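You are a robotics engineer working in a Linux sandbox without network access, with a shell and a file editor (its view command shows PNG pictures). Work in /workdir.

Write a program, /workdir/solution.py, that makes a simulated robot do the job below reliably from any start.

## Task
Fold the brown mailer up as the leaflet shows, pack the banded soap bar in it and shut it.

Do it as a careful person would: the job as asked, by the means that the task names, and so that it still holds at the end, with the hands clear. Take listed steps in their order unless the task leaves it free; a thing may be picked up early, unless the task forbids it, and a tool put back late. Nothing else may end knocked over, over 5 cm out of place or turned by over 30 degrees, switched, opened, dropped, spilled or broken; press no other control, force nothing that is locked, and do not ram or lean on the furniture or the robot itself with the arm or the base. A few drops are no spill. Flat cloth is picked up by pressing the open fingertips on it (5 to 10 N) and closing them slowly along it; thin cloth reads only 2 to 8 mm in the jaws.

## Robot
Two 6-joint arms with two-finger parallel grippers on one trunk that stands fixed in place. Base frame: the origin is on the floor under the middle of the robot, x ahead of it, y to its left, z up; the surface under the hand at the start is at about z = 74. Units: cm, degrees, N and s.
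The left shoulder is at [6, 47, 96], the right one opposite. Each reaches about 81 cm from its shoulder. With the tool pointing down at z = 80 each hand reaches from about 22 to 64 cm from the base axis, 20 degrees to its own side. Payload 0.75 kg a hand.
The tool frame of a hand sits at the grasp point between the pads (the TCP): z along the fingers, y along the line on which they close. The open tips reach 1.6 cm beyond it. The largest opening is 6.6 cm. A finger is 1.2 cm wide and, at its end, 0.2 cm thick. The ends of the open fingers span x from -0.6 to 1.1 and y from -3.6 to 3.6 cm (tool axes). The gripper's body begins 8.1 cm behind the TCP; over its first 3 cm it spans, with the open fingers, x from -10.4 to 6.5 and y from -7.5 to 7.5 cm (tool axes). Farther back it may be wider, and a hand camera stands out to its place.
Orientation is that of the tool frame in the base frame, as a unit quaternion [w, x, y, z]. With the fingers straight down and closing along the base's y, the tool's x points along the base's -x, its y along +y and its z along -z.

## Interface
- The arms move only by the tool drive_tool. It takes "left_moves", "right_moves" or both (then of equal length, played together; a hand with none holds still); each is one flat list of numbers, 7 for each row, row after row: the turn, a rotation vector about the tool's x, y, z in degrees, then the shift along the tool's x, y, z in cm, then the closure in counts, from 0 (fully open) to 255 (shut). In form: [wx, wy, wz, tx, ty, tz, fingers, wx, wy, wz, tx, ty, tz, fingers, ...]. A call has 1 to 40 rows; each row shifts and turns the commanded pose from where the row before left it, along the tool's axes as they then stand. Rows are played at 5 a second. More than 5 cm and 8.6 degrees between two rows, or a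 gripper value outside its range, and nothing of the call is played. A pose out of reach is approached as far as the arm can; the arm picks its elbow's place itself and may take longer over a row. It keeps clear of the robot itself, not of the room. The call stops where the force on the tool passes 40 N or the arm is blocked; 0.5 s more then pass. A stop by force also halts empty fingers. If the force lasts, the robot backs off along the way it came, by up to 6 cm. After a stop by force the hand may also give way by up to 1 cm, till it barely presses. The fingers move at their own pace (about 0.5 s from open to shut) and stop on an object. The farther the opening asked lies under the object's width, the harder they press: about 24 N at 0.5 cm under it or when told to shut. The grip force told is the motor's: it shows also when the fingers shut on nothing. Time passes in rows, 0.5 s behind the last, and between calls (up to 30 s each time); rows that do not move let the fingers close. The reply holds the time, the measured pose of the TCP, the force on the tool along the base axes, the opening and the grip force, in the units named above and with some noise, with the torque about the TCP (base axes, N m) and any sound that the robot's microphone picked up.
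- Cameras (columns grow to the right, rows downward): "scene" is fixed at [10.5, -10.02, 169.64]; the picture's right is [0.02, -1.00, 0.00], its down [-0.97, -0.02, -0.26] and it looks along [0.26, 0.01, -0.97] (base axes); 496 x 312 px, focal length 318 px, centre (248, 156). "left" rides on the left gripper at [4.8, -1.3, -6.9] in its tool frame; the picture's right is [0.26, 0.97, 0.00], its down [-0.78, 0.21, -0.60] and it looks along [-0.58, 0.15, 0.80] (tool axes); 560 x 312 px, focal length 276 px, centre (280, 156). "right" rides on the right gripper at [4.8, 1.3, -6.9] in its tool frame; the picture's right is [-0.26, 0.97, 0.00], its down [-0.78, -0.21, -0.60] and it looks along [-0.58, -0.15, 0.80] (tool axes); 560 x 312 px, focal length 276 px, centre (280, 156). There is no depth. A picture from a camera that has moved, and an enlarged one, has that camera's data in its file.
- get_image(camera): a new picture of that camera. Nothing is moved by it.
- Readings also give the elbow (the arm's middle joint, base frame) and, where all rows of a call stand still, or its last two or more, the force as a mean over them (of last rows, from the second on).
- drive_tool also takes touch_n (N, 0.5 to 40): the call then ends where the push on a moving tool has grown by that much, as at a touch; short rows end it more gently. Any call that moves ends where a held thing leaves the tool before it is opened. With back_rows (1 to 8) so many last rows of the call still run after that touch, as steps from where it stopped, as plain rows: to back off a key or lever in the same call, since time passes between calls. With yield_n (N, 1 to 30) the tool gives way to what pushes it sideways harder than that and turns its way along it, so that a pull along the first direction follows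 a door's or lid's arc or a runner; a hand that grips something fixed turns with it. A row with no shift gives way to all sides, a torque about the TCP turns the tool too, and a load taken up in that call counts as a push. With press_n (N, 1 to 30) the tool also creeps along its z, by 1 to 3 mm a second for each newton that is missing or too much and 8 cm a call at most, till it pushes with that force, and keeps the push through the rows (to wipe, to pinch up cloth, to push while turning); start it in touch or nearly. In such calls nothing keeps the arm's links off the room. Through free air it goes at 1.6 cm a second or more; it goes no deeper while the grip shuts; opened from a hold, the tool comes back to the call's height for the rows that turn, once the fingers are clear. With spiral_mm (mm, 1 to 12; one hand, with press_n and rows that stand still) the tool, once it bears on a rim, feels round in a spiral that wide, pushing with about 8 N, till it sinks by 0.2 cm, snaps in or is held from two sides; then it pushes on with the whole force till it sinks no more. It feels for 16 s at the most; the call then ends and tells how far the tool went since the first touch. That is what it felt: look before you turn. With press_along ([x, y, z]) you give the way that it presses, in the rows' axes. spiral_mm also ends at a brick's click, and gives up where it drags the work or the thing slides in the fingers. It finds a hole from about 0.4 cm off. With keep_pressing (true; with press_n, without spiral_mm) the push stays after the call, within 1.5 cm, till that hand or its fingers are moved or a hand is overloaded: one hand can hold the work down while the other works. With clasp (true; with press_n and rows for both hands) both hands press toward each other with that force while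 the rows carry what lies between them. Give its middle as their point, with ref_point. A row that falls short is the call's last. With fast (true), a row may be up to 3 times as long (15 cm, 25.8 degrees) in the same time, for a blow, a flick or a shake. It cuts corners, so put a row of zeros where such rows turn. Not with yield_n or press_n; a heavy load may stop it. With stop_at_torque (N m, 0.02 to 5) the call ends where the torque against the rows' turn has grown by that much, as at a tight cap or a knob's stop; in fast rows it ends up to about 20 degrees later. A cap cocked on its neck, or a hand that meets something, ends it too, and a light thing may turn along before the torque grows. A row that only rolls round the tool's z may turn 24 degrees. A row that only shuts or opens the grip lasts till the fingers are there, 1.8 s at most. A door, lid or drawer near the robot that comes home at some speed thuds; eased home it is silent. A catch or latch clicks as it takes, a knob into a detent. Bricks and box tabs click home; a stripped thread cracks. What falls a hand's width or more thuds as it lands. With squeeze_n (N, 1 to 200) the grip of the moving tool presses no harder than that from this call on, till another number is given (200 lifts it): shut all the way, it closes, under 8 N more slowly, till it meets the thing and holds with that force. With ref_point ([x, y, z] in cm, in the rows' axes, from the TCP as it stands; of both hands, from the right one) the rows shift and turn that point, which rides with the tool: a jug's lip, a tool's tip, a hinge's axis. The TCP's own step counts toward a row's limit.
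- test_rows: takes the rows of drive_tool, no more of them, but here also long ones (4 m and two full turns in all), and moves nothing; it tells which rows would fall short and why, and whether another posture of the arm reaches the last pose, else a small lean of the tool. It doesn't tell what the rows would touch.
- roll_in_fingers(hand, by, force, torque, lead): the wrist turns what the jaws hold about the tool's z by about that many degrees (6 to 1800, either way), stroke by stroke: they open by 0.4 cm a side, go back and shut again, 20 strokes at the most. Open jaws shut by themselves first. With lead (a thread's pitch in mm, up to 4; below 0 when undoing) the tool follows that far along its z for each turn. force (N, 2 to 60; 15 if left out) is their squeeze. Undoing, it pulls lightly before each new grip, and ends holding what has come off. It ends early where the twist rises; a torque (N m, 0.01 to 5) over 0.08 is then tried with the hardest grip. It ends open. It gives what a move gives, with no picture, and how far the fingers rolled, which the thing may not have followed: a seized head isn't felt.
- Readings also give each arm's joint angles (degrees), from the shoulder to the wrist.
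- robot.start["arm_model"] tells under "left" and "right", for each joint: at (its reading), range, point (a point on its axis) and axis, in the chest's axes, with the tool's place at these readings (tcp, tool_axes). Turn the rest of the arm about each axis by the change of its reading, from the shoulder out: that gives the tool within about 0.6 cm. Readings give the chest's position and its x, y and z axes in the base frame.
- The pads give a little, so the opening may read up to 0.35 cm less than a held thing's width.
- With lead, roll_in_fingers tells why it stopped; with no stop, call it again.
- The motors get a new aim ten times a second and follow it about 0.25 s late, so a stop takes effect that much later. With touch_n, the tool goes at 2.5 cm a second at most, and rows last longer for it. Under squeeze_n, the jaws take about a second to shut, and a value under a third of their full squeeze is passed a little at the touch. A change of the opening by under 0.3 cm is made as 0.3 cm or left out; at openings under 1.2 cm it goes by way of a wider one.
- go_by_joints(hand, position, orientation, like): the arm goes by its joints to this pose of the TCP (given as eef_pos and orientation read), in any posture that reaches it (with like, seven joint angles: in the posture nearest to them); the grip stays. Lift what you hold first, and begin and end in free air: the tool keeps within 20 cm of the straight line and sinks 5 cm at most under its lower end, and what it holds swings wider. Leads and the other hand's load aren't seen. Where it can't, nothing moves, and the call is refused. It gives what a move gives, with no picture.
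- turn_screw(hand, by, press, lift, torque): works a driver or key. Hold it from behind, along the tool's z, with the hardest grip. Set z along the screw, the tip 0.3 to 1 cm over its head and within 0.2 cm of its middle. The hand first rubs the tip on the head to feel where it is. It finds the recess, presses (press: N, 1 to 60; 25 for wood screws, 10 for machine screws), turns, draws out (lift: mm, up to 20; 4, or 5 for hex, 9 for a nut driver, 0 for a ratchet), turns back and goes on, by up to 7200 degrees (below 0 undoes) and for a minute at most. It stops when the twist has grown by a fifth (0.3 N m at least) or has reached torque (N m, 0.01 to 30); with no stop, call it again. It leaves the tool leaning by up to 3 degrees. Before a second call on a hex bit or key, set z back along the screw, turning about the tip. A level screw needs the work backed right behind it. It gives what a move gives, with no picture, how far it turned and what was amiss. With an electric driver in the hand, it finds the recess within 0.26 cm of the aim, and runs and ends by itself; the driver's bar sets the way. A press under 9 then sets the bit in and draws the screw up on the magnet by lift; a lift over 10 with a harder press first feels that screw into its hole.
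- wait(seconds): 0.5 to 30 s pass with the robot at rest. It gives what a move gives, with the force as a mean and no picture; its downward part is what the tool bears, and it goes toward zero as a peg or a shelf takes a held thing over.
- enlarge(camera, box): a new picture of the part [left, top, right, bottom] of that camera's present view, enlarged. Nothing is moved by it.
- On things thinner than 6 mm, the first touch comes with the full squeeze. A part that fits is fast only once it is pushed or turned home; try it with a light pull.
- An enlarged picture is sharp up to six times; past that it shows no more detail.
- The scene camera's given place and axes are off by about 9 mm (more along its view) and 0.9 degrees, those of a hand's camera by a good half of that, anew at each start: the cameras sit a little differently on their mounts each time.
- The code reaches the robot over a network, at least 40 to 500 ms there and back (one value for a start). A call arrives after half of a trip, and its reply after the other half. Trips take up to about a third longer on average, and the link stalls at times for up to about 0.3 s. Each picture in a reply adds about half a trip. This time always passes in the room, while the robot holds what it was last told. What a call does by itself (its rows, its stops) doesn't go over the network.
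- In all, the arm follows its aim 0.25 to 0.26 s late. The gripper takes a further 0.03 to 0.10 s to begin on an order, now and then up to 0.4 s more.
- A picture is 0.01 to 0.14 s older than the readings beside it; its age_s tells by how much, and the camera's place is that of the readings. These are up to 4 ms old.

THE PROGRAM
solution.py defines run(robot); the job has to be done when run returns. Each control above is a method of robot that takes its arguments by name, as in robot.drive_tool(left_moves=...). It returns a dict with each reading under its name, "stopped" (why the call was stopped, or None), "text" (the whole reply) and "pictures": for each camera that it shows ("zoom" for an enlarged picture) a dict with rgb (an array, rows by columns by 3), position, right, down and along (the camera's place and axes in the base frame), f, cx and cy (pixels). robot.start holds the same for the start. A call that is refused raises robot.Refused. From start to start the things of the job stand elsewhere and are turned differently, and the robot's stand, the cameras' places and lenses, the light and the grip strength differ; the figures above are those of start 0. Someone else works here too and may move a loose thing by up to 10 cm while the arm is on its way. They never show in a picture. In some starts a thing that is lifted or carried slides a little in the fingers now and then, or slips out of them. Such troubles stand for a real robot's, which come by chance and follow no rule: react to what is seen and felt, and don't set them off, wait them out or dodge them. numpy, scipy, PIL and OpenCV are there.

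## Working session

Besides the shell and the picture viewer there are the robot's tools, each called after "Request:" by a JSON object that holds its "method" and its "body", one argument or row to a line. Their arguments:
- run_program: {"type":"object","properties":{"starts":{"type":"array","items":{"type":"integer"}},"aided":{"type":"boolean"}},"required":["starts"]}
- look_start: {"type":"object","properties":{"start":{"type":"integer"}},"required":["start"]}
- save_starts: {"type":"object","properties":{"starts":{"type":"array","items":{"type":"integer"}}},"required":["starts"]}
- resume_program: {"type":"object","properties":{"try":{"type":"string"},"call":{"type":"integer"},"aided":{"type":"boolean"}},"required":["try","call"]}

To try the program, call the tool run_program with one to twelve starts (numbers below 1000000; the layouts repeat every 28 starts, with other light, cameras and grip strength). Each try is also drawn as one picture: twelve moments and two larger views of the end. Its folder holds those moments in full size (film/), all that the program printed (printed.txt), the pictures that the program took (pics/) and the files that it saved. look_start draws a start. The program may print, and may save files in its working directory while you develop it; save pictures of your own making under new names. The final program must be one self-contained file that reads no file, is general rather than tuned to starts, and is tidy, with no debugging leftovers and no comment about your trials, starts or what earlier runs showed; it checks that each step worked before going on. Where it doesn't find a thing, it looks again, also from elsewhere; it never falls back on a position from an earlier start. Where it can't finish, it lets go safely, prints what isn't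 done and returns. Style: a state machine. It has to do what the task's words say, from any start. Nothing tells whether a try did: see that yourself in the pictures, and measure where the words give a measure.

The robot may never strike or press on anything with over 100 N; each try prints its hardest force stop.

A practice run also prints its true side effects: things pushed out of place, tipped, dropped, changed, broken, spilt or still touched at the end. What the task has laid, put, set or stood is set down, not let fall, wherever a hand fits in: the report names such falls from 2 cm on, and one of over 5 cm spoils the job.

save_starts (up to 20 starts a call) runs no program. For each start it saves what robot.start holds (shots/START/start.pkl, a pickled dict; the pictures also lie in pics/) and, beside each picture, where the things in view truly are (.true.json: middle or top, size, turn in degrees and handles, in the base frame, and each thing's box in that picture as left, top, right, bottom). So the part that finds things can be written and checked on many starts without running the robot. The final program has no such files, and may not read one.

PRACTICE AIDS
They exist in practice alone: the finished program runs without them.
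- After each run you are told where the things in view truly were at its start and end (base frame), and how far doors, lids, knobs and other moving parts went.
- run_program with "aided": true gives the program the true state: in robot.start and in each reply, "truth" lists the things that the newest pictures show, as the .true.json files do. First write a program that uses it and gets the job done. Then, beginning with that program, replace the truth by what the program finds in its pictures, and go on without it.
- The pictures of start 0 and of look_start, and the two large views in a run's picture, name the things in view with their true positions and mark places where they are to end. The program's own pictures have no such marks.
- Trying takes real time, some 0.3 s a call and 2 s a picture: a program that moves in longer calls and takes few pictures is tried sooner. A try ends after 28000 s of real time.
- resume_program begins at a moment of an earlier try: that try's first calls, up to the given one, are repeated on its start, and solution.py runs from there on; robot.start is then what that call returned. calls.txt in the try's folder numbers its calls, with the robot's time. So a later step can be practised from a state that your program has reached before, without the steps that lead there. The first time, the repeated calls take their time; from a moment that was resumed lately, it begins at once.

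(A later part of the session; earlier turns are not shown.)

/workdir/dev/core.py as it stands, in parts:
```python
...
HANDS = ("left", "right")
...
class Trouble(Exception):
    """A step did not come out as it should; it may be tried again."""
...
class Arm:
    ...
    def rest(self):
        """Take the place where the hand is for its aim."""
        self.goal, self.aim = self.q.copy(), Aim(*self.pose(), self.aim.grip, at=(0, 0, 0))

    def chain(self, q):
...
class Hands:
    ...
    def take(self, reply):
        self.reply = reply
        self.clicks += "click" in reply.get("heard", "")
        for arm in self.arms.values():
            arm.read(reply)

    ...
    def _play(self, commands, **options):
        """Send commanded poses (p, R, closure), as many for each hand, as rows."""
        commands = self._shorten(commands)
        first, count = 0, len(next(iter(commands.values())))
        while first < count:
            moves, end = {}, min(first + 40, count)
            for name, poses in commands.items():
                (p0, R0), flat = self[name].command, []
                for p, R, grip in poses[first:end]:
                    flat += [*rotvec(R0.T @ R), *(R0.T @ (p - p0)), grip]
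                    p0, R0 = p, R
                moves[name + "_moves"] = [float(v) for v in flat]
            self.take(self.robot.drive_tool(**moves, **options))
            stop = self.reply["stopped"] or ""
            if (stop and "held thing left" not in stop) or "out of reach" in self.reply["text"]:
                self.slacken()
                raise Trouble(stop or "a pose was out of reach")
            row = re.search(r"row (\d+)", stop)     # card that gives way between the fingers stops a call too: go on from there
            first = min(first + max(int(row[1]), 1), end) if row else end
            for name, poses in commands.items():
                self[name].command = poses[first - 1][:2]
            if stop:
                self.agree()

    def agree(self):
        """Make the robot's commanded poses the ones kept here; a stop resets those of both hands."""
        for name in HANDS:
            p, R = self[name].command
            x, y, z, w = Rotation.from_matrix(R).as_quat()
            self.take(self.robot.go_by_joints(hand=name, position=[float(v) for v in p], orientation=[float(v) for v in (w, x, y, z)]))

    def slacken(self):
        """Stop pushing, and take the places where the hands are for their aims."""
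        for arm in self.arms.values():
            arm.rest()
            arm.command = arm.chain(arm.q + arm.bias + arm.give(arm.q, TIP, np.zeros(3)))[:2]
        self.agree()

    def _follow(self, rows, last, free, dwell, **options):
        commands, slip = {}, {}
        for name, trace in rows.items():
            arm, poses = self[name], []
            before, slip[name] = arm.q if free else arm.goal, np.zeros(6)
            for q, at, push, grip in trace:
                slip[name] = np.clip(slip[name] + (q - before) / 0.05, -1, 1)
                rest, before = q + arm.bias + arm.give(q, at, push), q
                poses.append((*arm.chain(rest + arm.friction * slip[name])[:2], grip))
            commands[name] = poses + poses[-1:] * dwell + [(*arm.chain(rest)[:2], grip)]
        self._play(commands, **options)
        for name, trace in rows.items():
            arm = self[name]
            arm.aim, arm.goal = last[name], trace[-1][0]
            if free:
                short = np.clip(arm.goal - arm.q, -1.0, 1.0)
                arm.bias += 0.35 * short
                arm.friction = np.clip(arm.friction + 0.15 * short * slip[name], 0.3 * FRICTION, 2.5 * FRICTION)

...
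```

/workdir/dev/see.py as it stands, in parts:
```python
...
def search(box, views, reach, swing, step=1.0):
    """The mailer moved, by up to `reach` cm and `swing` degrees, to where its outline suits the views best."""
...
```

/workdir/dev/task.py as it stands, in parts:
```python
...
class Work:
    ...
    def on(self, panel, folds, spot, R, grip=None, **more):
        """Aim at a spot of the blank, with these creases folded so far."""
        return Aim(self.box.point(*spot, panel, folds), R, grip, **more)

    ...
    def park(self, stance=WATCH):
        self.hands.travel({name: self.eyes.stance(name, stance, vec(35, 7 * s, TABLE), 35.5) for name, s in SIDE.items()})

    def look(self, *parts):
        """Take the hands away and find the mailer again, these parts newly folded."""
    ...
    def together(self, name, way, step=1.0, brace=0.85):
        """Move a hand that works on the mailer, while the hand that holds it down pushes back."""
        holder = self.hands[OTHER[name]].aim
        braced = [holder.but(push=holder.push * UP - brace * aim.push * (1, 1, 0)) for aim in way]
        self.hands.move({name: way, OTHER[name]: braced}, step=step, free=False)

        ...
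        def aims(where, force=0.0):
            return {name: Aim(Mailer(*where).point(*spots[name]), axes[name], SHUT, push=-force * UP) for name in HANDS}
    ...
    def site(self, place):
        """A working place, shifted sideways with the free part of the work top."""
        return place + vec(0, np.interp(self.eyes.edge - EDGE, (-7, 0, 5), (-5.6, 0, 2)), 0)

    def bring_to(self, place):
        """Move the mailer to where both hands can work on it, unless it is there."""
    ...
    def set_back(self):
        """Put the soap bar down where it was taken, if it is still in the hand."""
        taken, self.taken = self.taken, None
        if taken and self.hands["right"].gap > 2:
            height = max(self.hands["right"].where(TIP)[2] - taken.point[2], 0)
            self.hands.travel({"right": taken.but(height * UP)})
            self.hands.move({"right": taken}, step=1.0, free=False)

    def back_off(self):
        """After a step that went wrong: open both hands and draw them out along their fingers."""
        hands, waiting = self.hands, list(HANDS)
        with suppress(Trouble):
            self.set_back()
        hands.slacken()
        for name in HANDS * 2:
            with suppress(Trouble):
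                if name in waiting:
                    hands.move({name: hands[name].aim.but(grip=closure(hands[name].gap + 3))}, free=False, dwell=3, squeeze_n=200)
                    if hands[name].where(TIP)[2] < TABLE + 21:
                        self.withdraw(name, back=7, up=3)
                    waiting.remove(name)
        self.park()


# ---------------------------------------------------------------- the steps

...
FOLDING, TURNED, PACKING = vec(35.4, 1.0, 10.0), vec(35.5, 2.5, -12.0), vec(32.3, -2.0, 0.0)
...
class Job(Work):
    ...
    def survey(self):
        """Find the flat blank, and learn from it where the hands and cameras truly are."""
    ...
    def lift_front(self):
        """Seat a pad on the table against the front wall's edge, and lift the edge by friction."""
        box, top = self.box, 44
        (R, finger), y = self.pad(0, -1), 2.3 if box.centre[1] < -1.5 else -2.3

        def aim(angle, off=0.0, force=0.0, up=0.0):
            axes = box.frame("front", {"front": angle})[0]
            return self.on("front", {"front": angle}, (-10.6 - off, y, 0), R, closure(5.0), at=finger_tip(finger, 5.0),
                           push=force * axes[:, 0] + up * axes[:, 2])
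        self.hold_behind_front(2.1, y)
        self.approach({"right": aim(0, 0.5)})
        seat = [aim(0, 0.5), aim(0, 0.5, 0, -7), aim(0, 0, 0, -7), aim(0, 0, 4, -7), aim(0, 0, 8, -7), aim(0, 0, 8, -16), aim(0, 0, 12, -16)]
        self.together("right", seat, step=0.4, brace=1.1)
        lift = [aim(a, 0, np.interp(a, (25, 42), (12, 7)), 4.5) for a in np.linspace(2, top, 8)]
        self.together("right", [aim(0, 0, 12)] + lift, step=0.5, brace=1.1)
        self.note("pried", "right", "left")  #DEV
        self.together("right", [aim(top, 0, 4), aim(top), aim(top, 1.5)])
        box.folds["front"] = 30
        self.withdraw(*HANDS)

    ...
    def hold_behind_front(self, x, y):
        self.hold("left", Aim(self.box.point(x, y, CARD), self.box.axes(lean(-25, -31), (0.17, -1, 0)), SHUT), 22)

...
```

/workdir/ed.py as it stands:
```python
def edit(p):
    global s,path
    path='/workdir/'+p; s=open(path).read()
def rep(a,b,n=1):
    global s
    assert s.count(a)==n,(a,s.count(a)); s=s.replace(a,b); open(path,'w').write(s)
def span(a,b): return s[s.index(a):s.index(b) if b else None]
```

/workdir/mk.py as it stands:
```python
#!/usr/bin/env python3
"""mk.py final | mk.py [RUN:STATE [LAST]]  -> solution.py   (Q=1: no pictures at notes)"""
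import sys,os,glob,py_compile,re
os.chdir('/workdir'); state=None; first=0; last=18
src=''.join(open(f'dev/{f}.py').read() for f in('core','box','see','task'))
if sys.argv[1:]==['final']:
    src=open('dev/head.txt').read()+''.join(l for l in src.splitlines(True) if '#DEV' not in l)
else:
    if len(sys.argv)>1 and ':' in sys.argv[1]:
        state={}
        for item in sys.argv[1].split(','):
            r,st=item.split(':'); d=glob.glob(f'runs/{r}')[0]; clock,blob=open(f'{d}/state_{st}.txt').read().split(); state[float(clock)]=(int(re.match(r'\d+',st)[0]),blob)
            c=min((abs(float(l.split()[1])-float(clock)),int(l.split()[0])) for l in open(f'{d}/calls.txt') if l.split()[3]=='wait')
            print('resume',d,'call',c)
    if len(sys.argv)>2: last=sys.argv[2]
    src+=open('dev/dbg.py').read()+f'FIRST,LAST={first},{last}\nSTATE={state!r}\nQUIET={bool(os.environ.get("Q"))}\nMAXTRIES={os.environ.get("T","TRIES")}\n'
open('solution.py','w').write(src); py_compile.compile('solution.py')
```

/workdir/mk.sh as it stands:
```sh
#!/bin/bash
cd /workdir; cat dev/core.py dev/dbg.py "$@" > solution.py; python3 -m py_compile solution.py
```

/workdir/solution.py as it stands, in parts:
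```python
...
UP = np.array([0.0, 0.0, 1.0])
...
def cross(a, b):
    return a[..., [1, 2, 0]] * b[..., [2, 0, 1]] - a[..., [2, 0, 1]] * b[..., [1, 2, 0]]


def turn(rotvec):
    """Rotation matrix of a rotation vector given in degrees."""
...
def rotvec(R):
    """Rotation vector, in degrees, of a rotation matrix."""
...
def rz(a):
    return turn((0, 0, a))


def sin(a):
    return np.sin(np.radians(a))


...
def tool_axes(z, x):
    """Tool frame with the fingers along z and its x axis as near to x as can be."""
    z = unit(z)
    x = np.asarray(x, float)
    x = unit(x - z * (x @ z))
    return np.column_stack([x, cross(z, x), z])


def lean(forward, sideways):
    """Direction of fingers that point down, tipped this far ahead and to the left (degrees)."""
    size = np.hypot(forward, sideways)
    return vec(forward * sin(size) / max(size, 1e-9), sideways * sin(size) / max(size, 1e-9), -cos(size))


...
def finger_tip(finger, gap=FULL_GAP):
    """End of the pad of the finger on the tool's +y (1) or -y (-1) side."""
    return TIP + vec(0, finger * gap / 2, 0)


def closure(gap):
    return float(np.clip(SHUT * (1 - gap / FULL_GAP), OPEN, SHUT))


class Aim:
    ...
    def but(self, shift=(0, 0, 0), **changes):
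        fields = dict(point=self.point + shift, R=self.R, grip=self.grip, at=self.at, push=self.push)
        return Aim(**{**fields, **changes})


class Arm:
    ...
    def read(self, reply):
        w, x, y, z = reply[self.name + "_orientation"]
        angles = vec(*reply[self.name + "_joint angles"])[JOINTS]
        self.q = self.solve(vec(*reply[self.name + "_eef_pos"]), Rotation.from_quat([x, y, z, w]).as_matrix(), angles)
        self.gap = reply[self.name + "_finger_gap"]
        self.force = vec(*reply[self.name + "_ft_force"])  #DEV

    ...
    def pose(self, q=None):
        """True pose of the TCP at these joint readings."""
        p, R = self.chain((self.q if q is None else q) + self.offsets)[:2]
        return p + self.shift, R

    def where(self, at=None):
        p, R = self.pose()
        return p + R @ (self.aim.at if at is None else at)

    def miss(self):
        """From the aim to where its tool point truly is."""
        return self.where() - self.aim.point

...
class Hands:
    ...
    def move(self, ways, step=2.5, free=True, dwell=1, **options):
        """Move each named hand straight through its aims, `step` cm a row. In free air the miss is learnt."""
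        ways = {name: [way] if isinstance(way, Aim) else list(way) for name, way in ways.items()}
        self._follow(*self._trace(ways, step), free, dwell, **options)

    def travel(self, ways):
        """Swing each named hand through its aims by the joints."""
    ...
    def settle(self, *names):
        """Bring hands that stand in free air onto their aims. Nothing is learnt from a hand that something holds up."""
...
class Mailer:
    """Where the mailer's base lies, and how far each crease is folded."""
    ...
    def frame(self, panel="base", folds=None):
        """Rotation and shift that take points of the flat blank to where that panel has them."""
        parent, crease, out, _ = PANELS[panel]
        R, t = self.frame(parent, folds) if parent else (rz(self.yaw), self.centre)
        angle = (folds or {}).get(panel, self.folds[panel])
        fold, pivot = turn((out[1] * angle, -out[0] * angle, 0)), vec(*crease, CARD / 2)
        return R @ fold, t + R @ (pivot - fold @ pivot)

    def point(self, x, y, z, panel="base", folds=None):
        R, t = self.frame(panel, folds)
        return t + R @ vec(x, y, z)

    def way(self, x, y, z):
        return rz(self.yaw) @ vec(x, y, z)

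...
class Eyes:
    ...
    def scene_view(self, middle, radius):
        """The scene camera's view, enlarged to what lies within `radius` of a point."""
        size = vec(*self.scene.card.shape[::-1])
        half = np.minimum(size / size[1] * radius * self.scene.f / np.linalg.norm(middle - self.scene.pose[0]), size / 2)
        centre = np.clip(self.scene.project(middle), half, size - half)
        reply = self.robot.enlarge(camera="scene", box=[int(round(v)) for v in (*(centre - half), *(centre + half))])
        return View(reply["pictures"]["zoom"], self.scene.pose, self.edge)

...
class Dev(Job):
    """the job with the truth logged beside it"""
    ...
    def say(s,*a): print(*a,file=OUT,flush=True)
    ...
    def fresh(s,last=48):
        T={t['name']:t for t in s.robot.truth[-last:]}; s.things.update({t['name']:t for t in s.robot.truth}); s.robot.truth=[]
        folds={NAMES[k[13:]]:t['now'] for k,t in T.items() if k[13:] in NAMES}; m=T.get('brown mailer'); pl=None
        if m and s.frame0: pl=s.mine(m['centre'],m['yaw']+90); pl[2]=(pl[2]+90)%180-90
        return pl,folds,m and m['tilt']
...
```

```bash
cd /workdir; python3 - <<'E'
exec(open('/workdir/ed.py').read())
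edit('dev/task.py')
rep('lean(-25, -31), (0.17, -1, 0)','lean(-25, -26), (-0.55, -0.83, 0)')
E
cat > /tmp/exp.py <<'E'

def run(robot):
    job=Dev(robot); job.survey(); job.look(); job.bring_to(job.site(FOLDING)); H=job.hands
    def truth():
        job.eyes.scene_view(job.box.point(-5,0,0),12); return job.fresh(16)
    def trial(tilt=4,push=12,up=4.5,down=16,gap=5.0,brace=1.0,top=8.5,step=0.5):
        box=job.box; y=2.3 if box.centre[1]<-1.5 else -2.3
        out=box.way(-1,0,0); edge=-cross(out,UP); R=turn(tilt*cross(UP,out))@tool_axes(-UP,edge); finger=int(np.sign(R[:,1]@out))
        def aim(angle,off=0.0,force=0.0,up=0.0):
            axes=box.frame("front",{"front":angle})[0]
            return job.on("front",{"front":angle},(-10.6-off,y,0),R,closure(gap),at=finger_tip(finger,gap),push=force*axes[:,0]+up*axes[:,2])
        job.hold_behind_front(2.1,y)
        a=aim(0,0.5); H.travel({'right':a.but(3*UP)}); H.move({'right':a.but(UP)}); H.settle('right')
        job.together("right",[aim(0,0.5),aim(0,0.5,0,-7),aim(0,0,0,-7),aim(0,0,4,-7),aim(0,0,8,-7),aim(0,0,8,-down),aim(0,0,push,-down)],step=0.4,brace=brace)
        m0=H['right'].miss()@rz(box.yaw); z0=H['right'].where()[2]; R0=rotvec(H['right'].pose()[1]@R.T)@rz(box.yaw)
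        job.together("right",[aim(0,0,push)]+[aim(a,0,push,up) for a in (2,top-3)],step=step,brace=brace)
        m1=H['right'].miss()@rz(box.yaw); z1=H['right'].where()[2]; F=H['right'].force@rz(box.yaw); ml=H['left'].miss()@rz(box.yaw)
        pl,folds,_=truth(); ang=folds.get('front',np.nan)
        job.say(f'   seat {m0.round(1)} rot {R0.round(0)} lifted {m1.round(1)} F {F.round()} rise {z1-z0:.2f} card {5.45*sin(ang):.2f} left {ml.round(1)[:2]} moved',None if pl is None else (pl-box.place).round(1))
        job.together("right",[aim(0,0,4),aim(0),aim(0,1.0).but(0.5*UP)],brace=brace)
        H.move({'right':aim(0,1).but(3*UP),'left':H['left'].aim.but(2*UP,push=(0,0,0))})
        pl,folds,_=truth()
        if pl is not None: job.box=Mailer(*pl)
        if folds.get('front',0)>0.5: job.say('   rest',folds['front'])
        if (np.abs(job.box.place-job.site(FOLDING))>(1.5,2.5,7)).any(): job.park(); job.bring_to(job.site(FOLDING))
    for v in VARIANTS:
        job.say(v)
        try: trial(**v)
        except (Trouble,robot.Refused) as t: job.say('TROUBLE',t); job.back_off(); job.look()
VARIANTS=[{},dict(tilt=10),dict(tilt=2.5),dict(push=16),dict(push=8),dict(up=0),dict(brace=0.7),dict(tilt=16,gap=3.6),{}]
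E
Q=1 ./mk.py; cat /tmp/exp.py >> solution.py
```

```text
(no output)
```

Request:
{"method": "run_program", "body": {
  "starts": [12,25,14,26],
  "aided": true
}}

```text
start 12: the program crashed; ended at 279 s after 171 calls; force stops 1, the hardest at 40 N; side effects: order box is still touched; order box front is still touched; picture: runs/107_start12/film.png
truly, at the start (base frame, cm): brown mailer middle [32.5, 1.7, 74.1], turned -110.0 degrees; banded soap bar middle [37.0, -28.6, 75.5], turned 2.0 degrees; brown mailer inside top [32.8, 1.5, 74.3], turned -110.0 degrees; guest soap middle [44.8, -37.0, 76.7], turned -93.0 degrees; guest soap middle [38.8, -37.0, 76.7], turned -88.0 degrees; guest soap middle [32.8, -37.0, 76.7], turned -92.0 degrees; guest soap middle [26.8, -37.0, 76.7], turned -87.0 degrees; brown mailer right lid wing middle [43.9, -12.8, 74.1], turned to 0.0 degrees (shut 90.0, open 0.0); brown mailer left outer wall middle [36.4, 12.6, 74.1], turned to -0.0 degrees (shut 90.0, open 0.0); brown mailer back wall middle [39.9, -1.0, 74.1], turned to -0.0 degrees (shut 90.0, open 0.0); brown mailer left back ear middle [43.4, 9.1, 74.1], turned to 0.0 degrees (shut 90.0, open 0.0); brown mailer front wall middle [25.1, 4.4, 74.1], turned to 0.0 degrees (shut 90.0, open 0.0); brown mailer left wall top middle [37.5, 15.5, 74.1], turned to -0.0 degrees (shut 90.0, open 0.0); brown mailer left front ear middle [28.8, 14.4, 74.1], turned to -0.0 degrees (shut 90.0, open 0.0); brown mailer right back ear middle [36.1, -11.1, 74.1], turned to 0.0 degrees (shut 90.0, open 0.0); brown mailer left inner wall middle [38.5, 18.3, 74.1], turned to -0.0 degrees (shut 90.0, open 0.0)
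truly, at the end (base frame, cm): brown mailer middle [36.7, 1.0, 74.1], turned -79.0 degrees; banded soap bar middle [37.0, -28.6, 75.5], turned 2.0 degrees; brown mailer inside top [37.1, 1.0, 74.3], turned -79.0 degrees; brown mailer front wall middle [29.0, -0.5, 74.2], turned to 0.3 degrees (shut 90.0, open 0.0); brown mailer back wall middle [44.5, 2.5, 74.2], turned to 0.0 degrees (shut 90.0, open 0.0); brown mailer right outer wall middle [39.0, -10.4, 74.2], turned to 0.2 degrees (shut 90.0, open 0.0); brown mailer right back ear middle [46.4, -8.1, 74.2], turned to 0.1 degrees (shut 90.0, open 0.0); brown mailer left front ear middle [27.1, 10.0, 74.2], turned to 0.0 degrees (shut 90.0, open 0.0); brown mailer left outer wall middle [34.5, 12.4, 74.2], turned to 0.2 degrees (shut 90.0, open 0.0); brown mailer right wall top middle [39.6, -13.4, 74.2], turned to 0.1 degrees (shut 90.0, open 0.0); brown mailer left back ear middle [42.3, 13.0, 74.2], turned to 0.1 degrees (shut 90.0, open 0.0); brown mailer lid middle [52.1, 4.0, 74.2], turned to -0.0 degrees (shut 90.0, open 0.0); brown mailer left wall top middle [33.9, 15.4, 74.2], turned to 0.1 degrees (shut 90.0, open 0.0); brown mailer right inner wall middle [40.1, -16.4, 74.2], turned to -0.0 degrees (shut 90.0, open 0.0); brown mailer right lid wing middle [54.0, -5.5, 74.2], turned to 0.0 degrees (shut 90.0, open 0.0); brown mailer left inner wall middle [33.4, 18.3, 74.2], turned to 0.0 degrees (shut 90.0, open 0.0)
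truly, parts that move: brown mailer right lid wing turns from 90 (shut) to 0 (open) degrees: 0 at the start, 0 to 0 on the way, 0 at the end; brown mailer left outer wall turns from 90 (shut) to 0 (open) degrees: -0 at the start, -0 to 0.2 on the way, 0.2 at the end; brown mailer back wall turns from 90 (shut) to 0 (open) degrees: -0 at the start, -0 to -0 on the way, 0 at the end; brown mailer left back ear turns from 90 (shut) to 0 (open) degrees: 0 at the start, 0 to 0.1 on the way, 0.1 at the end; brown mailer front wall turns from 90 (shut) to 0 (open) degrees: 0 at the start, 0 to 1.9 on the way, 0.3 at the end; brown mailer left wall top turns from 90 (shut) to 0 (open) degrees: -0 at the start, -0 to 0.1 on the way, 0.1 at the end; brown mailer left front ear turns from 90 (shut) to 0 (open) degrees: -0 at the start, -0 to -0 on the way, 0 at the end; brown mailer right back ear turns from 90 (shut) to 0 (open) degrees: 0 at the start, 0 to 0.1 on the way, 0.1 at the end
alse)
    ~~~~~~~~~~~~~~~^^^^^^^^^^^^^^^^^^^^^^^^^^^^^^^^^^^^^^^^^^^^^^^^^^^^^^^^^
  File "solution.py", line 363, in move
    self._follow(*self._trace(ways, step), free, dwell, **options)
    ~~~~~~~~~~~~^^^^^^^^^^^^^^^^^^^^^^^^^^^^^^^^^^^^^^^^^^^^^^^^^^
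  File "solution.py", line 351, in _follow
    self._play(commands, **options)
    ~~~~~~~~~~^^^^^^^^^^^^^^^^^^^^^
  File "solution.py", line 318, in _play
    self.slacken()
    ~~~~~~~~~~~~^^
  File "solution.py", line 339, in slacken
    self.agree()
    ~~~~~~~~~~^^
  File "solution.py", line 332, in agree
    self.take(self.robot.go_by_joints(hand=name, position=[float(v) for v in p], orientation=[float(v) for v in (w, x, y, z)]))
              ~~~~~~~~~~~~~~~~~~~~~~~^^^^^^^^^^^^^^^^^^^^^^^^^^^^^^^^^^^^^^^^^^^^^^^^^^^^^^^^^^^^^^^^^^^^^^^^^^^^^^^^^^^^^^^^^
  File "solution.py", line 1708, in call
    r=getattr(s.r,k)(**a); s.truth+=r.get('truth',[]); return r
           ~~~~~~~~~~~~^^
Refused: it found no way there; nothing moved

During handling of the above exception, another exception occurred:

Traceback (most recent call last):
  File "solution.py", line 1802, in run
    except (Trouble,robot.Refused) as t: job.say('TROUBLE',t); job.back_off(); job.look()
                                                               ~~~~~~~~~~~~^^
  File "solution.py", line 1047, in back_off
    hands.slacken()
    ~~~~~~~~~~~~~^^
  File "solution.py", line 339, in slacken
    self.agree()
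    ~~~~~~~~~~^^
  File "solution.py", line 332, in agree
    self.take(self.robot.go_by_joints(hand=name, position=[float(v) for v in p], orientation=[float(v) for v in (w, x, y, z)]))
              ~~~~~~~~~~~~~~~~~~~~~~~^^^^^^^^^^^^^^^^^^^^^^^^^^^^^^^^^^^^^^^^^^^^^^^^^^^^^^^^^^^^^^^^^^^^^^^^^^^^^^^^^^^^^^^^^
  File "solution.py", line 1708, in call
    r=getattr(s.r,k)(**a); s.truth+=r.get('truth',[]); return r
Refused: it found no way there; nothing moved

start 25: the program crashed; ended at 197 s after 111 calls; force stops 0; side effects: order box is still touched; picture: runs/107_start25/film.png
truly, at the start (base frame, cm): brown mailer middle [35.0, 3.0, 74.1], turned -79.0 degrees; banded soap bar middle [28.9, -26.1, 75.5], turned -29.0 degrees; brown mailer inside top [35.4, 3.0, 74.3], turned -79.0 degrees; brown mailer left outer wall middle [32.9, 14.4, 74.1], turned to -0.0 degrees (shut 90.0, open 0.0); brown mailer left wall top middle [32.3, 17.4, 74.1], turned to -0.0 degrees (shut 90.0, open 0.0); brown mailer left front ear middle [25.4, 12.0, 74.1], turned to -0.0 degrees (shut 90.0, open 0.0); brown mailer left back ear middle [40.6, 15.0, 74.1], turned to 0.0 degrees (shut 90.0, open 0.0); brown mailer left inner wall middle [31.7, 20.3, 74.1], turned to -0.0 degrees (shut 90.0, open 0.0); brown mailer front wall middle [27.3, 1.5, 74.1], turned to 0.0 degrees (shut 90.0, open 0.0); brown mailer back wall middle [42.8, 4.4, 74.1], turned to -0.0 degrees (shut 90.0, open 0.0); brown mailer left lid wing middle [48.6, 15.4, 74.1], turned to 0.0 degrees (shut 90.0, open 0.0); brown mailer lid middle [50.4, 5.9, 74.1], turned to -0.0 degrees (shut 90.0, open 0.0); brown mailer right outer wall middle [37.2, -8.4, 74.1], turned to -0.0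 degrees (shut 90.0, open 0.0); brown mailer right front ear middle [29.4, -9.0, 74.1], turned to -0.0 degrees (shut 90.0, open 0.0); brown mailer right back ear middle [44.7, -6.1, 74.1], turned to 0.0 degrees (shut 90.0, open 0.0); brown mailer right wall top middle [37.8, -11.5, 74.1], turned to -0.0 degrees (shut 90.0, open 0.0)
truly, at the end (base frame, cm): brown mailer middle [35.6, 1.1, 74.1], turned -82.0 degrees; banded soap bar middle [28.9, -26.1, 75.5], turned -29.0 degrees; brown mailer inside top [36.0, 1.1, 74.3], turned -82.0 degrees; brown mailer front wall middle [27.8, -0.1, 74.2], turned to 0.0 degrees (shut 90.0, open 0.0); brown mailer back wall middle [43.4, 2.3, 74.2], turned to 0.0 degrees (shut 90.0, open 0.0); brown mailer right front ear middle [29.5, -10.7, 74.2], turned to 0.0 degrees (shut 90.0, open 0.0); brown mailer right back ear middle [44.8, -8.4, 74.2], turned to 0.0 degrees (shut 90.0, open 0.0); brown mailer right outer wall middle [37.3, -10.4, 74.2], turned to 0.0 degrees (shut 90.0, open 0.0); brown mailer left front ear middle [26.3, 10.6, 74.2], turned to 0.0 degrees (shut 90.0, open 0.0); brown mailer lid middle [51.1, 3.4, 74.2], turned to -0.0 degrees (shut 90.0, open 0.0); brown mailer left back ear middle [41.7, 12.8, 74.2], turned to 0.0 degrees (shut 90.0, open 0.0); brown mailer left outer wall middle [33.9, 12.6, 74.2], turned to 0.0 degrees (shut 90.0, open 0.0); brown mailer right wall top middle [37.7, -13.4, 74.2], turned to 0.0 degrees (shut 90.0, open 0.0); brown mailer right lid wing middle [52.5, -6.2, 74.2], turned to 0.0 degrees (shut 90.0, open 0.0); brown mailer left wall top middle [33.4, 15.6, 74.2], turned to 0.1 degrees (shut 90.0, open 0.0); brown mailer right inner wall middle [38.2, -16.4, 74.2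], turned to 0.0 degrees (shut 90.0, open 0.0)
truly, parts that move: brown mailer left outer wall turns from 90 (shut) to 0 (open) degrees: -0 at the start, -0 to -0 on the way, 0 at the end; brown mailer left wall top turns from 90 (shut) to 0 (open) degrees: -0 at the start, -0 to 0.1 on the way, 0.1 at the end; brown mailer left front ear turns from 90 (shut) to 0 (open) degrees: -0 at the start, -0 to -0 on the way, 0 at the end; brown mailer left back ear turns from 90 (shut) to 0 (open) degrees: 0 at the start, 0 to 0 on the way, 0 at the end; brown mailer left inner wall turns from 90 (shut) to 0 (open) degrees: -0 at the start, -0 to -0 on the way, -0 at the end; brown mailer front wall turns from 90 (shut) to 0 (open) degrees: 0 at the start, 0 to 0.2 on the way, 0 at the end; brown mailer back wall turns from 90 (shut) to 0 (open) degrees: -0 at the start, -0 to -0 on the way, 0 at the end; brown mailer left lid wing turns from 90 (shut) to 0 (open) degrees: 0 at the start, 0 to 0 on the way, 0 at the end
alse)
    ~~~~~~~~~~~~~~~^^^^^^^^^^^^^^^^^^^^^^^^^^^^^^^^^^^^^^^^^^^^^^^^^^^^^^^^^
  File "solution.py", line 363, in move
    self._follow(*self._trace(ways, step), free, dwell, **options)
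    ~~~~~~~~~~~~^^^^^^^^^^^^^^^^^^^^^^^^^^^^^^^^^^^^^^^^^^^^^^^^^^
  File "solution.py", line 351, in _follow
    self._play(commands, **options)
    ~~~~~~~~~~^^^^^^^^^^^^^^^^^^^^^
  File "solution.py", line 318, in _play
    self.slacken()
    ~~~~~~~~~~~~^^
  File "solution.py", line 339, in slacken
    self.agree()
    ~~~~~~~~~~^^
  File "solution.py", line 332, in agree
    self.take(self.robot.go_by_joints(hand=name, position=[float(v) for v in p], orientation=[float(v) for v in (w, x, y, z)]))
              ~~~~~~~~~~~~~~~~~~~~~~~^^^^^^^^^^^^^^^^^^^^^^^^^^^^^^^^^^^^^^^^^^^^^^^^^^^^^^^^^^^^^^^^^^^^^^^^^^^^^^^^^^^^^^^^^
  File "solution.py", line 1708, in call
    r=getattr(s.r,k)(**a); s.truth+=r.get('truth',[]); return r
           ~~~~~~~~~~~~^^
Refused: it found no way there; nothing moved

During handling of the above exception, another exception occurred:

Traceback (most recent call last):
  File "solution.py", line 1802, in run
    except (Trouble,robot.Refused) as t: job.say('TROUBLE',t); job.back_off(); job.look()
                                                               ~~~~~~~~~~~~^^
  File "solution.py", line 1047, in back_off
    hands.slacken()
    ~~~~~~~~~~~~~^^
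  File "solution.py", line 339, in slacken
    self.agree()
    ~~~~~~~~~~^^
  File "solution.py", line 332, in agree
    self.take(self.robot.go_by_joints(hand=name, position=[float(v) for v in p], orientation=[float(v) for v in (w, x, y, z)]))
              ~~~~~~~~~~~~~~~~~~~~~~~^^^^^^^^^^^^^^^^^^^^^^^^^^^^^^^^^^^^^^^^^^^^^^^^^^^^^^^^^^^^^^^^^^^^^^^^^^^^^^^^^^^^^^^^^
  File "solution.py", line 1708, in call
    r=getattr(s.r,k)(**a); s.truth+=r.get('truth',[]); return r
Refused: it found no way there; nothing moved

start 14: the program crashed; ended at 508 s after 257 calls; force stops 0; side effects: order box is still touched; picture: runs/107_start14/film.png
truly, at the start (base frame, cm): brown mailer middle [29.1, -5.3, 74.1], turned -105.0 degrees; banded soap bar middle [37.7, -26.8, 75.5], turned 29.0 degrees; brown mailer inside top [29.4, -5.4, 74.3], turned -105.0 degrees; guest soap middle [38.8, -37.0, 76.7], turned -88.0 degrees; guest soap middle [32.8, -37.0, 76.7], turned -92.0 degrees; guest soap middle [44.8, -37.0, 76.7], turned -93.0 degrees; guest soap middle [26.8, -37.0, 76.7], turned -87.0 degrees; brown mailer left outer wall middle [32.0, 6.0, 74.1], turned to -0.0 degrees (shut 90.0, open 0.0); brown mailer left front ear middle [24.3, 7.1, 74.1], turned to -0.0 degrees (shut 90.0, open 0.0); brown mailer front wall middle [21.4, -3.3, 74.1], turned to 0.0 degrees (shut 90.0, open 0.0); brown mailer left wall top middle [32.8, 8.9, 74.1], turned to -0.0 degrees (shut 90.0, open 0.0); brown mailer left back ear middle [39.3, 3.2, 74.1], turned to 0.0 degrees (shut 90.0, open 0.0); brown mailer back wall middle [36.7, -7.3, 74.1], turned to -0.0 degrees (shut 90.0, open 0.0); brown mailer left inner wall middle [33.5, 11.8, 74.1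], turned to -0.0 degrees (shut 90.0, open 0.0); washcloth middle [34.1, -57.7, 76.0], its own corners [[35.4, -57.5, 74.5], [42.8, -65.9, 74.5], [22.0, -57.0, 74.5], [34.5, -43.8, 74.6]], 40% lying open; brown mailer right front ear middle [18.8, -13.7, 74.1], turned to -0.0 degrees (shut 90.0, open 0.0)
truly, at the end (base frame, cm): brown mailer middle [36.5, 1.1, 74.1], turned -77.0 degrees; banded soap bar middle [37.7, -26.8, 75.5], turned 29.0 degrees; brown mailer inside top [36.8, 1.2, 74.3], turned -77.0 degrees; brown mailer front wall middle [28.8, -0.7, 74.2], turned to 0.7 degrees (shut 90.0, open 0.0); brown mailer back wall middle [44.2, 2.9, 74.2], turned to 0.0 degrees (shut 90.0, open 0.0); brown mailer right front ear middle [31.4, -11.1, 74.2], turned to 0.0 degrees (shut 90.0, open 0.0); brown mailer right back ear middle [46.5, -7.6, 74.2], turned to 0.2 degrees (shut 90.0, open 0.0); brown mailer right outer wall middle [39.1, -10.2, 74.2], turned to 0.1 degrees (shut 90.0, open 0.0); brown mailer lid middle [51.7, 4.7, 74.2], turned to -0.0 degrees (shut 90.0, open 0.0); brown mailer left back ear middle [41.6, 13.3, 74.2], turned to 0.1 degrees (shut 90.0, open 0.0); brown mailer left front ear middle [26.5, 9.8, 74.2], turned to 0.0 degrees (shut 90.0, open 0.0); brown mailer left outer wall middle [33.8, 12.4, 74.2], turned to 0.2 degrees (shut 90.0, open 0.0); brown mailer right wall top middle [39.8, -13.2, 74.2], turned to 0.1 degrees (shut 90.0, open 0.0); brown mailer right lid wing middle [54.0, -4.7, 74.2], turned to 0.0 degrees (shut 90.0, open 0.0); brown mailer left wall top middle [33.1, 15.4, 74.2], turned to 0.1 degrees (shut 90.0, open 0.0); brown mailer left lid wing middle [49.5, 14.1, 74.2], turned to 0.0 degrees (shut 90.0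, open 0.0)
truly, parts that move: brown mailer left outer wall turns from 90 (shut) to 0 (open) degrees: -0 at the start, -0 to 0.3 on the way, 0.2 at the end; brown mailer left front ear turns from 90 (shut) to 0 (open) degrees: -0 at the start, -0 to -0 on the way, 0 at the end; brown mailer front wall turns from 90 (shut) to 0 (open) degrees: 0 at the start, 0 to 3.3 on the way, 0.7 at the end; brown mailer left wall top turns from 90 (shut) to 0 (open) degrees: -0 at the start, -0 to 0.1 on the way, 0.1 at the end; brown mailer left back ear turns from 90 (shut) to 0 (open) degrees: 0 at the start, 0 to 0.1 on the way, 0.1 at the end; brown mailer back wall turns from 90 (shut) to 0 (open) degrees: -0 at the start, -0 to -0 on the way, 0 at the end; brown mailer left inner wall turns from 90 (shut) to 0 (open) degrees: -0 at the start, -0 to -0 on the way, 0 at the end; brown mailer right front ear turns from 90 (shut) to 0 (open) degrees: -0 at the start, -0 to -0 on the way, 0 at the end
t')
                                                   ~~~~~~^^^^^^^^^^^^^^^^^^^^^
  File "solution.py", line 363, in move
    self._follow(*self._trace(ways, step), free, dwell, **options)
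    ~~~~~~~~~~~~^^^^^^^^^^^^^^^^^^^^^^^^^^^^^^^^^^^^^^^^^^^^^^^^^^
  File "solution.py", line 351, in _follow
    self._play(commands, **options)
    ~~~~~~~~~~^^^^^^^^^^^^^^^^^^^^^
  File "solution.py", line 318, in _play
    self.slacken()
    ~~~~~~~~~~~~^^
  File "solution.py", line 339, in slacken
    self.agree()
    ~~~~~~~~~~^^
  File "solution.py", line 332, in agree
    self.take(self.robot.go_by_joints(hand=name, position=[float(v) for v in p], orientation=[float(v) for v in (w, x, y, z)]))
              ~~~~~~~~~~~~~~~~~~~~~~~^^^^^^^^^^^^^^^^^^^^^^^^^^^^^^^^^^^^^^^^^^^^^^^^^^^^^^^^^^^^^^^^^^^^^^^^^^^^^^^^^^^^^^^^^
  File "solution.py", line 1708, in call
    r=getattr(s.r,k)(**a); s.truth+=r.get('truth',[]); return r
           ~~~~~~~~~~~~^^
Refused: it found no way there; nothing moved

During handling of the above exception, another exception occurred:

Traceback (most recent call last):
  File "solution.py", line 1802, in run
    except (Trouble,robot.Refused) as t: job.say('TROUBLE',t); job.back_off(); job.look()
                                                               ~~~~~~~~~~~~^^
  File "solution.py", line 1047, in back_off
    hands.slacken()
    ~~~~~~~~~~~~~^^
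  File "solution.py", line 339, in slacken
    self.agree()
    ~~~~~~~~~~^^
  File "solution.py", line 332, in agree
    self.take(self.robot.go_by_joints(hand=name, position=[float(v) for v in p], orientation=[float(v) for v in (w, x, y, z)]))
              ~~~~~~~~~~~~~~~~~~~~~~~^^^^^^^^^^^^^^^^^^^^^^^^^^^^^^^^^^^^^^^^^^^^^^^^^^^^^^^^^^^^^^^^^^^^^^^^^^^^^^^^^^^^^^^^^
  File "solution.py", line 1708, in call
    r=getattr(s.r,k)(**a); s.truth+=r.get('truth',[]); return r
Refused: it found no way there; nothing moved

start 26: the program crashed; ended at 302 s after 181 calls; force stops 0; side effects: order box is still touched; order box front is still touched; picture: runs/107_start26/film.png
truly, at the start (base frame, cm): brown mailer middle [40.0, 1.1, 74.1], turned -122.0 degrees; banded soap bar middle [35.3, -25.8, 75.5], turned 11.0 degrees; brown mailer inside top [40.3, 0.9, 74.3], turned -122.0 degrees; brown mailer front wall middle [33.3, 5.4, 74.1], turned to 0.0 degrees (shut 90.0, open 0.0); brown mailer left front ear middle [39.2, 14.4, 74.1], turned to -0.0 degrees (shut 90.0, open 0.0); brown mailer left outer wall middle [46.2, 10.9, 74.1], turned to -0.0 degrees (shut 90.0, open 0.0); brown mailer right front ear middle [27.7, -3.7, 74.1], turned to -0.0 degrees (shut 90.0, open 0.0); brown mailer left wall top middle [47.9, 13.5, 74.1], turned to -0.0 degrees (shut 90.0, open 0.0); brown mailer right outer wall middle [33.8, -8.6, 74.1], turned to -0.0 degrees (shut 90.0, open 0.0); brown mailer back wall middle [46.7, -3.1, 74.1], turned to -0.0 degrees (shut 90.0, open 0.0); brown mailer left inner wall middle [49.5, 16.1, 74.1], turned to -0.0 degrees (shut 90.0, open 0.0); brown mailer left back ear middle [52.3, 6.0, 74.1], turned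 to 0.0 degrees (shut 90.0, open 0.0); brown mailer right wall top middle [32.1, -11.2, 74.1], turned to -0.0 degrees (shut 90.0, open 0.0); brown mailer right inner wall middle [30.5, -13.8, 74.1], turned to -0.0 degrees (shut 90.0, open 0.0); brown mailer right back ear middle [40.8, -12.1, 74.1], turned to 0.0 degrees (shut 90.0, open 0.0); brown mailer lid middle [53.2, -7.3, 74.1], turned to -0.0 degrees (shut 90.0, open 0.0)
truly, at the end (base frame, cm): brown mailer middle [35.5, 0.6, 74.1], turned -79.0 degrees; banded soap bar middle [35.3, -25.8, 75.5], turned 11.0 degrees; brown mailer inside top [35.9, 0.6, 74.3], turned -79.0 degrees; brown mailer front wall middle [27.8, -0.9, 74.2], turned to 0.1 degrees (shut 90.0, open 0.0); brown mailer back wall middle [43.3, 2.0, 74.2], turned to 0.0 degrees (shut 90.0, open 0.0); brown mailer right front ear middle [29.9, -11.4, 74.2], turned to 0.0 degrees (shut 90.0, open 0.0); brown mailer right outer wall middle [37.7, -10.8, 74.2], turned to 0.0 degrees (shut 90.0, open 0.0); brown mailer right back ear middle [45.2, -8.5, 74.2], turned to 0.1 degrees (shut 90.0, open 0.0); brown mailer left front ear middle [25.9, 9.6, 74.2], turned to 0.1 degrees (shut 90.0, open 0.0); brown mailer left outer wall middle [33.4, 11.9, 74.2], turned to 0.0 degrees (shut 90.0, open 0.0); brown mailer left back ear middle [41.2, 12.5, 74.2], turned to 0.1 degrees (shut 90.0, open 0.0); brown mailer lid middle [50.9, 3.5, 74.2], turned to 0.0 degrees (shut 90.0, open 0.0); brown mailer right wall top middle [38.3, -13.9, 74.2], turned to 0.1 degrees (shut 90.0, open 0.0); brown mailer right lid wing middle [52.8, -6.0, 74.2], turned to 0.0 degrees (shut 90.0, open 0.0); brown mailer left wall top middle [32.8, 15.0, 74.2], turned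 to 0.1 degrees (shut 90.0, open 0.0); brown mailer right inner wall middle [38.8, -16.8, 74.2], turned to -0.0 degrees (shut 90.0, open 0.0)
truly, parts that move: brown mailer front wall turns from 90 (shut) to 0 (open) degrees: 0 at the start, 0 to 1.5 on the way, 0.1 at the end; brown mailer left front ear turns from 90 (shut) to 0 (open) degrees: -0 at the start, -0 to 0.1 on the way, 0.1 at the end; brown mailer left outer wall turns from 90 (shut) to 0 (open) degrees: -0 at the start, -0 to 0.4 on the way, 0 at the end; brown mailer right front ear turns from 90 (shut) to 0 (open) degrees: -0 at the start, -0 to -0 on the way, 0 at the end; brown mailer left wall top turns from 90 (shut) to 0 (open) degrees: -0 at the start, -0 to 0.1 on the way, 0.1 at the end; brown mailer right outer wall turns from 90 (shut) to 0 (open) degrees: -0 at the start, -0 to 0.1 on the way, 0 at the end; brown mailer back wall turns from 90 (shut) to 0 (open) degrees: -0 at the start, -0 to -0 on the way, 0 at the end; brown mailer left inner wall turns from 90 (shut) to 0 (open) degrees: -0 at the start, -0 to -0 on the way, 0 at the end
alse)
    ~~~~~~~~~~~~~~~^^^^^^^^^^^^^^^^^^^^^^^^^^^^^^^^^^^^^^^^^^^^^^^^^^^^^^^^^
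  File "solution.py", line 363, in move
    self._follow(*self._trace(ways, step), free, dwell, **options)
    ~~~~~~~~~~~~^^^^^^^^^^^^^^^^^^^^^^^^^^^^^^^^^^^^^^^^^^^^^^^^^^
  File "solution.py", line 351, in _follow
    self._play(commands, **options)
    ~~~~~~~~~~^^^^^^^^^^^^^^^^^^^^^
  File "solution.py", line 318, in _play
    self.slacken()
    ~~~~~~~~~~~~^^
  File "solution.py", line 339, in slacken
    self.agree()
    ~~~~~~~~~~^^
  File "solution.py", line 332, in agree
    self.take(self.robot.go_by_joints(hand=name, position=[float(v) for v in p], orientation=[float(v) for v in (w, x, y, z)]))
              ~~~~~~~~~~~~~~~~~~~~~~~^^^^^^^^^^^^^^^^^^^^^^^^^^^^^^^^^^^^^^^^^^^^^^^^^^^^^^^^^^^^^^^^^^^^^^^^^^^^^^^^^^^^^^^^^
  File "solution.py", line 1708, in call
    r=getattr(s.r,k)(**a); s.truth+=r.get('truth',[]); return r
           ~~~~~~~~~~~~^^
Refused: it found no way there; nothing moved

During handling of the above exception, another exception occurred:

Traceback (most recent call last):
  File "solution.py", line 1802, in run
    except (Trouble,robot.Refused) as t: job.say('TROUBLE',t); job.back_off(); job.look()
                                                               ~~~~~~~~~~~~^^
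  File "solution.py", line 1047, in back_off
    hands.slacken()
    ~~~~~~~~~~~~~^^
  File "solution.py", line 339, in slacken
    self.agree()
    ~~~~~~~~~~^^
  File "solution.py", line 332, in agree
    self.take(self.robot.go_by_joints(hand=name, position=[float(v) for v in p], orientation=[float(v) for v in (w, x, y, z)]))
              ~~~~~~~~~~~~~~~~~~~~~~~^^^^^^^^^^^^^^^^^^^^^^^^^^^^^^^^^^^^^^^^^^^^^^^^^^^^^^^^^^^^^^^^^^^^^^^^^^^^^^^^^^^^^^^^^
  File "solution.py", line 1708, in call
    r=getattr(s.r,k)(**a); s.truth+=r.get('truth',[]); return r
Refused: it found no way there; nothing moved
```

```bash
cd /workdir; for d in runs/107_*; do echo $d; sed -n '/^{/,$p' $d/out.txt | grep -v confirm | cut -c1-190 | paste -sd' ' | sed 's/ {/\n{/g' | tr -s ' '; done
```

```text
runs/107_start12
{} !! 148.6
{'stopped': 'stopped in row 13 (right hand): the force on the tool passed its limit at 40 N (the readings are from after the stop); the commanded pose is now the measured one', ' TROUBLE stopped in row 13 (right hand): the force on the tool passed its limit at 40 N (the readings are from after the stop); the commanded pose is now the measured one [3] look 167s [36.7 0.8 7. ] fit 0.98 | off [ 0.1 -0. -0.5] 
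{'tilt': 10} seat [ 0.1 -0. 0.1] rot [-1. -2. 3.] lifted [ 0.9 -0.4 -0.3] F [-15. -3. -5.] rise 0.14 card 0.18 left [-0.7 0.4] moved [ 0.9 -0.2 1.5] [4] look 232s [35.9 0.8 10. ] fit 0.98 | off [ 0. 0. -0.5] 
{'tilt': 2.5} seat [ 0.2 -0.1 0.1] rot [-2. -3. 3.] lifted [ 0.1 -0.1 -0.4] F [-18. 0. -3.] rise 0.04 card 0.04 left [-0.4 0.2] moved [ 0.1 -0.3 0.5]
{'push': 16} !! 278.8
{'left hand out of reach, approached as far as the arm can': 'row 11 (row 11: the arm would meet the other arm; short by 0.4 cm and 0.0 degrees)'} TROUBLE it found no way there; nothing moved
runs/107_start14
{} seat [0.1 0.1 0.2] rot [-2. -3. 4.] lifted [ 0.1 0. -0.3] F [-18. 0. -1.] rise 0.02 card 0.03 left [-0.3 0.3] moved [-0.1 0.1 0.3]
{'tilt': 10} seat [ 0.2 -0. 0.3] rot [-1. -2. 3.] lifted [ 0.8 -0.2 -0.2] F [-15. 2. -2.] rise 0.07 card 0.01 left [-0.2 0.5] moved [0.9 0. 2. ] [3] look 272s [35.9 1.2 9.3] fit 0.99 | off [ 0.1 -0.1 -0.2] 
{'tilt': 2.5} seat [0.2 0. 0.2] rot [-1. -3. 4.] lifted [ 0.2 -0. -0.2] F [-13. 8. -3.] rise 0.11 card 0.11 left [0. 0.4] moved [0. 0. 0.2]
{'push': 16} seat [0.6 0. 0.2] rot [-2. -4. 4.] lifted [ 2.1 -1. -0.2] F [-16. 4. -5.] rise 0.04 card 0.15 left [-1.6 0. ] moved [ 1.8 -0.1 5. ] rest 1.0 [4] look 381s [36.1 1. 11.3] fit 0.99 | off [ 0.1 -0. -0.2] 
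{'push': 8} seat [-0. 0.1 0.2] rot [-1. -1. 2.] lifted [-0. 0.1 -0.1] F [-13. 1. -4.] rise 0.25 card 0.31 left [-0.1 0.2] moved [-0.1 -0.1 0.2] rest 0.9
{'up': 0} seat [-0. -0.1 0.2] rot [-2. -2. 4.] lifted [-0. -0.1 -0.3] F [-12. 7. 2.] rise 0.02 card 0.10 left [-0.3 0.5] moved [-0.2 -0. 0. ] rest 0.8
{'brace': 0.7} seat [ 0.3 -0.1 0.2] rot [-2. -3. 3.] lifted [ 1. -0.5 -0.3] F [-13. 2. -3.] rise 0.03 card 0.11 left [0.3 0.4] moved [ 0.8 -0.1 2. ] rest 0.7
{'tilt': 16, 'gap': 3.6} !! 504.8
{'right hand out of reach, approached as far as the arm can': "row 1 (row 1: the arm would meet the robot's body; short by 0.6 cm and 0.0 degrees)"} TROUBLE it found no way there; nothing moved
runs/107_start25
{} seat [-0.1 -0.1 0.2] rot [-2. -2. 4.] lifted [-0.1 -0.1 -0.3] F [-11. 12. -0.] rise 0.01 card 0.02 left [0.1 0.4] moved [-0.1 -0.1 0.5]
{'tilt': 10} !! 194.0
{'right hand out of reach, approached as far as the arm can': "row 1 (row 1: the arm would meet the robot's body; short by 0.3 cm and 0.0 degrees)"} TROUBLE it found no way there; nothing moved
runs/107_start26
{} seat [-0.1 0.1 0.2] rot [-2. -2. 4.] lifted [ 0.9 -0.6 -0.3] F [-10. 11. -3.] rise 0.04 card 0.03 left [-0.3 0.5] moved [0.8 0.2 2.8]
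{'tilt': 10} !! 200.4
{'right hand out of reach, approached as far as the arm can': "row 4 (row 4: the arm would meet the robot's body; short by 0.5 cm and 1.0 degrees)"} TROUBLE a pose was out of reach [4] look 220s [37.7 0.8 10.7] fit 0.94 | off [ 0.1 -0.1 0.3] 
{'tilt': 2.5} seat [ 0.1 -0.1 0.2] rot [-2. -2. 3.] lifted [ 1.1 -0.9 -0.2] F [-10. 8. -4.] rise 0.14 card 0.14 left [-0.5 0.5] moved [0.9 0.2 2.7] [5] look 278s [36.1 0.9 11.5] fit 0.94 | off [-0. -0.1 0.1] 
{'push': 16} !! 302.1
{'left hand out of reach, approached as far as the arm can': 'row 11 (row 11: the arm would meet the other arm; short by 0.8 cm and 1.0 degrees)'} TROUBLE it found no way there; nothing moved
```

```bash
cd /workdir; python3 - <<'E'
exec(open('/workdir/ed.py').read())
edit('dev/core.py')
rep(span('            stop = self.reply["stopped"] or ""','    def agree(self)'),'''            stop = self.reply["stopped"] or ""
            row = re.search(r"row (\\d+).*held thing left", stop)     # card that gives way between the fingers stops a call too
            first = min(first + max(int(row[1]), 1), end) if row else end
            for name, poses in commands.items():
                self[name].command = poses[first - 1][:2]
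            if stop and not (row and self.agree()):
                for arm in self.arms.values():
                    arm.command = arm.chain(arm.q)[:2]
                raise Trouble(stop)
            if "out of reach" in self.reply["text"]:
                raise Trouble("a pose was out of reach")

''')
rep(span('    def agree(self)','    def _follow(self'),'''    def agree(self):
        """Make the robot's commanded poses the ones kept here (a stop resets those of both hands); tells whether it could."""
        try:
            for name in HANDS:
                p, R = self[name].command
                x, y, z, w = map(float, Rotation.from_matrix(R).as_quat())
                self.take(self.robot.go_by_joints(hand=name, position=[float(v) for v in p], orientation=[w, x, y, z]))
        except self.robot.Refused:
            return False
        return True

    def slacken(self):
        """Stop pushing, and take the places where the hands are for their aims."""
        for arm in self.arms.values():
            arm.rest()
        self.move({name: self[name].aim for name in HANDS}, free=False)

''')
edit('dev/task.py')
rep('''        with suppress(Trouble):
            self.set_back()
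        hands.slacken()
''','''        for step in (hands.slacken, self.set_back):
            with suppress(Trouble):
                step()
''')
rep('''                    waiting.remove(name)
        self.park()
''','''                    waiting.remove(name)
        with suppress(Trouble):
            self.park()
        hands.agree()
''')
rep('''aim(0, 0, 4, -7), aim(0, 0, 8, -7), aim(0, 0, 8, -16), aim(0, 0, 12, -16)]''','''aim(0, 0, 3, -7), aim(0, 0, 6, -7), aim(0, 0, 6, -13), aim(0, 0, push, -13)]''')
rep('np.interp(a, (25, 42), (12, 7))','np.interp(a, (25, 42), (push, 7))')
rep('[aim(0, 0, 12)] + lift','[aim(0, 0, push)] + lift')
rep('box, top = self.box, 44','box, top, push = self.box, 44, 8.0')
rep('brace=1.1','brace=1.0',2)
E
grep -n "def rest" -A3 dev/core.py; Q=1 T=3 ./mk.py 0 1
```

```text
172:    def rest(self):
173-        """Take the place where the hand is for its aim."""
174-        self.goal, self.aim = self.q.copy(), Aim(*self.pose(), self.aim.grip, at=(0, 0, 0))
175-
```

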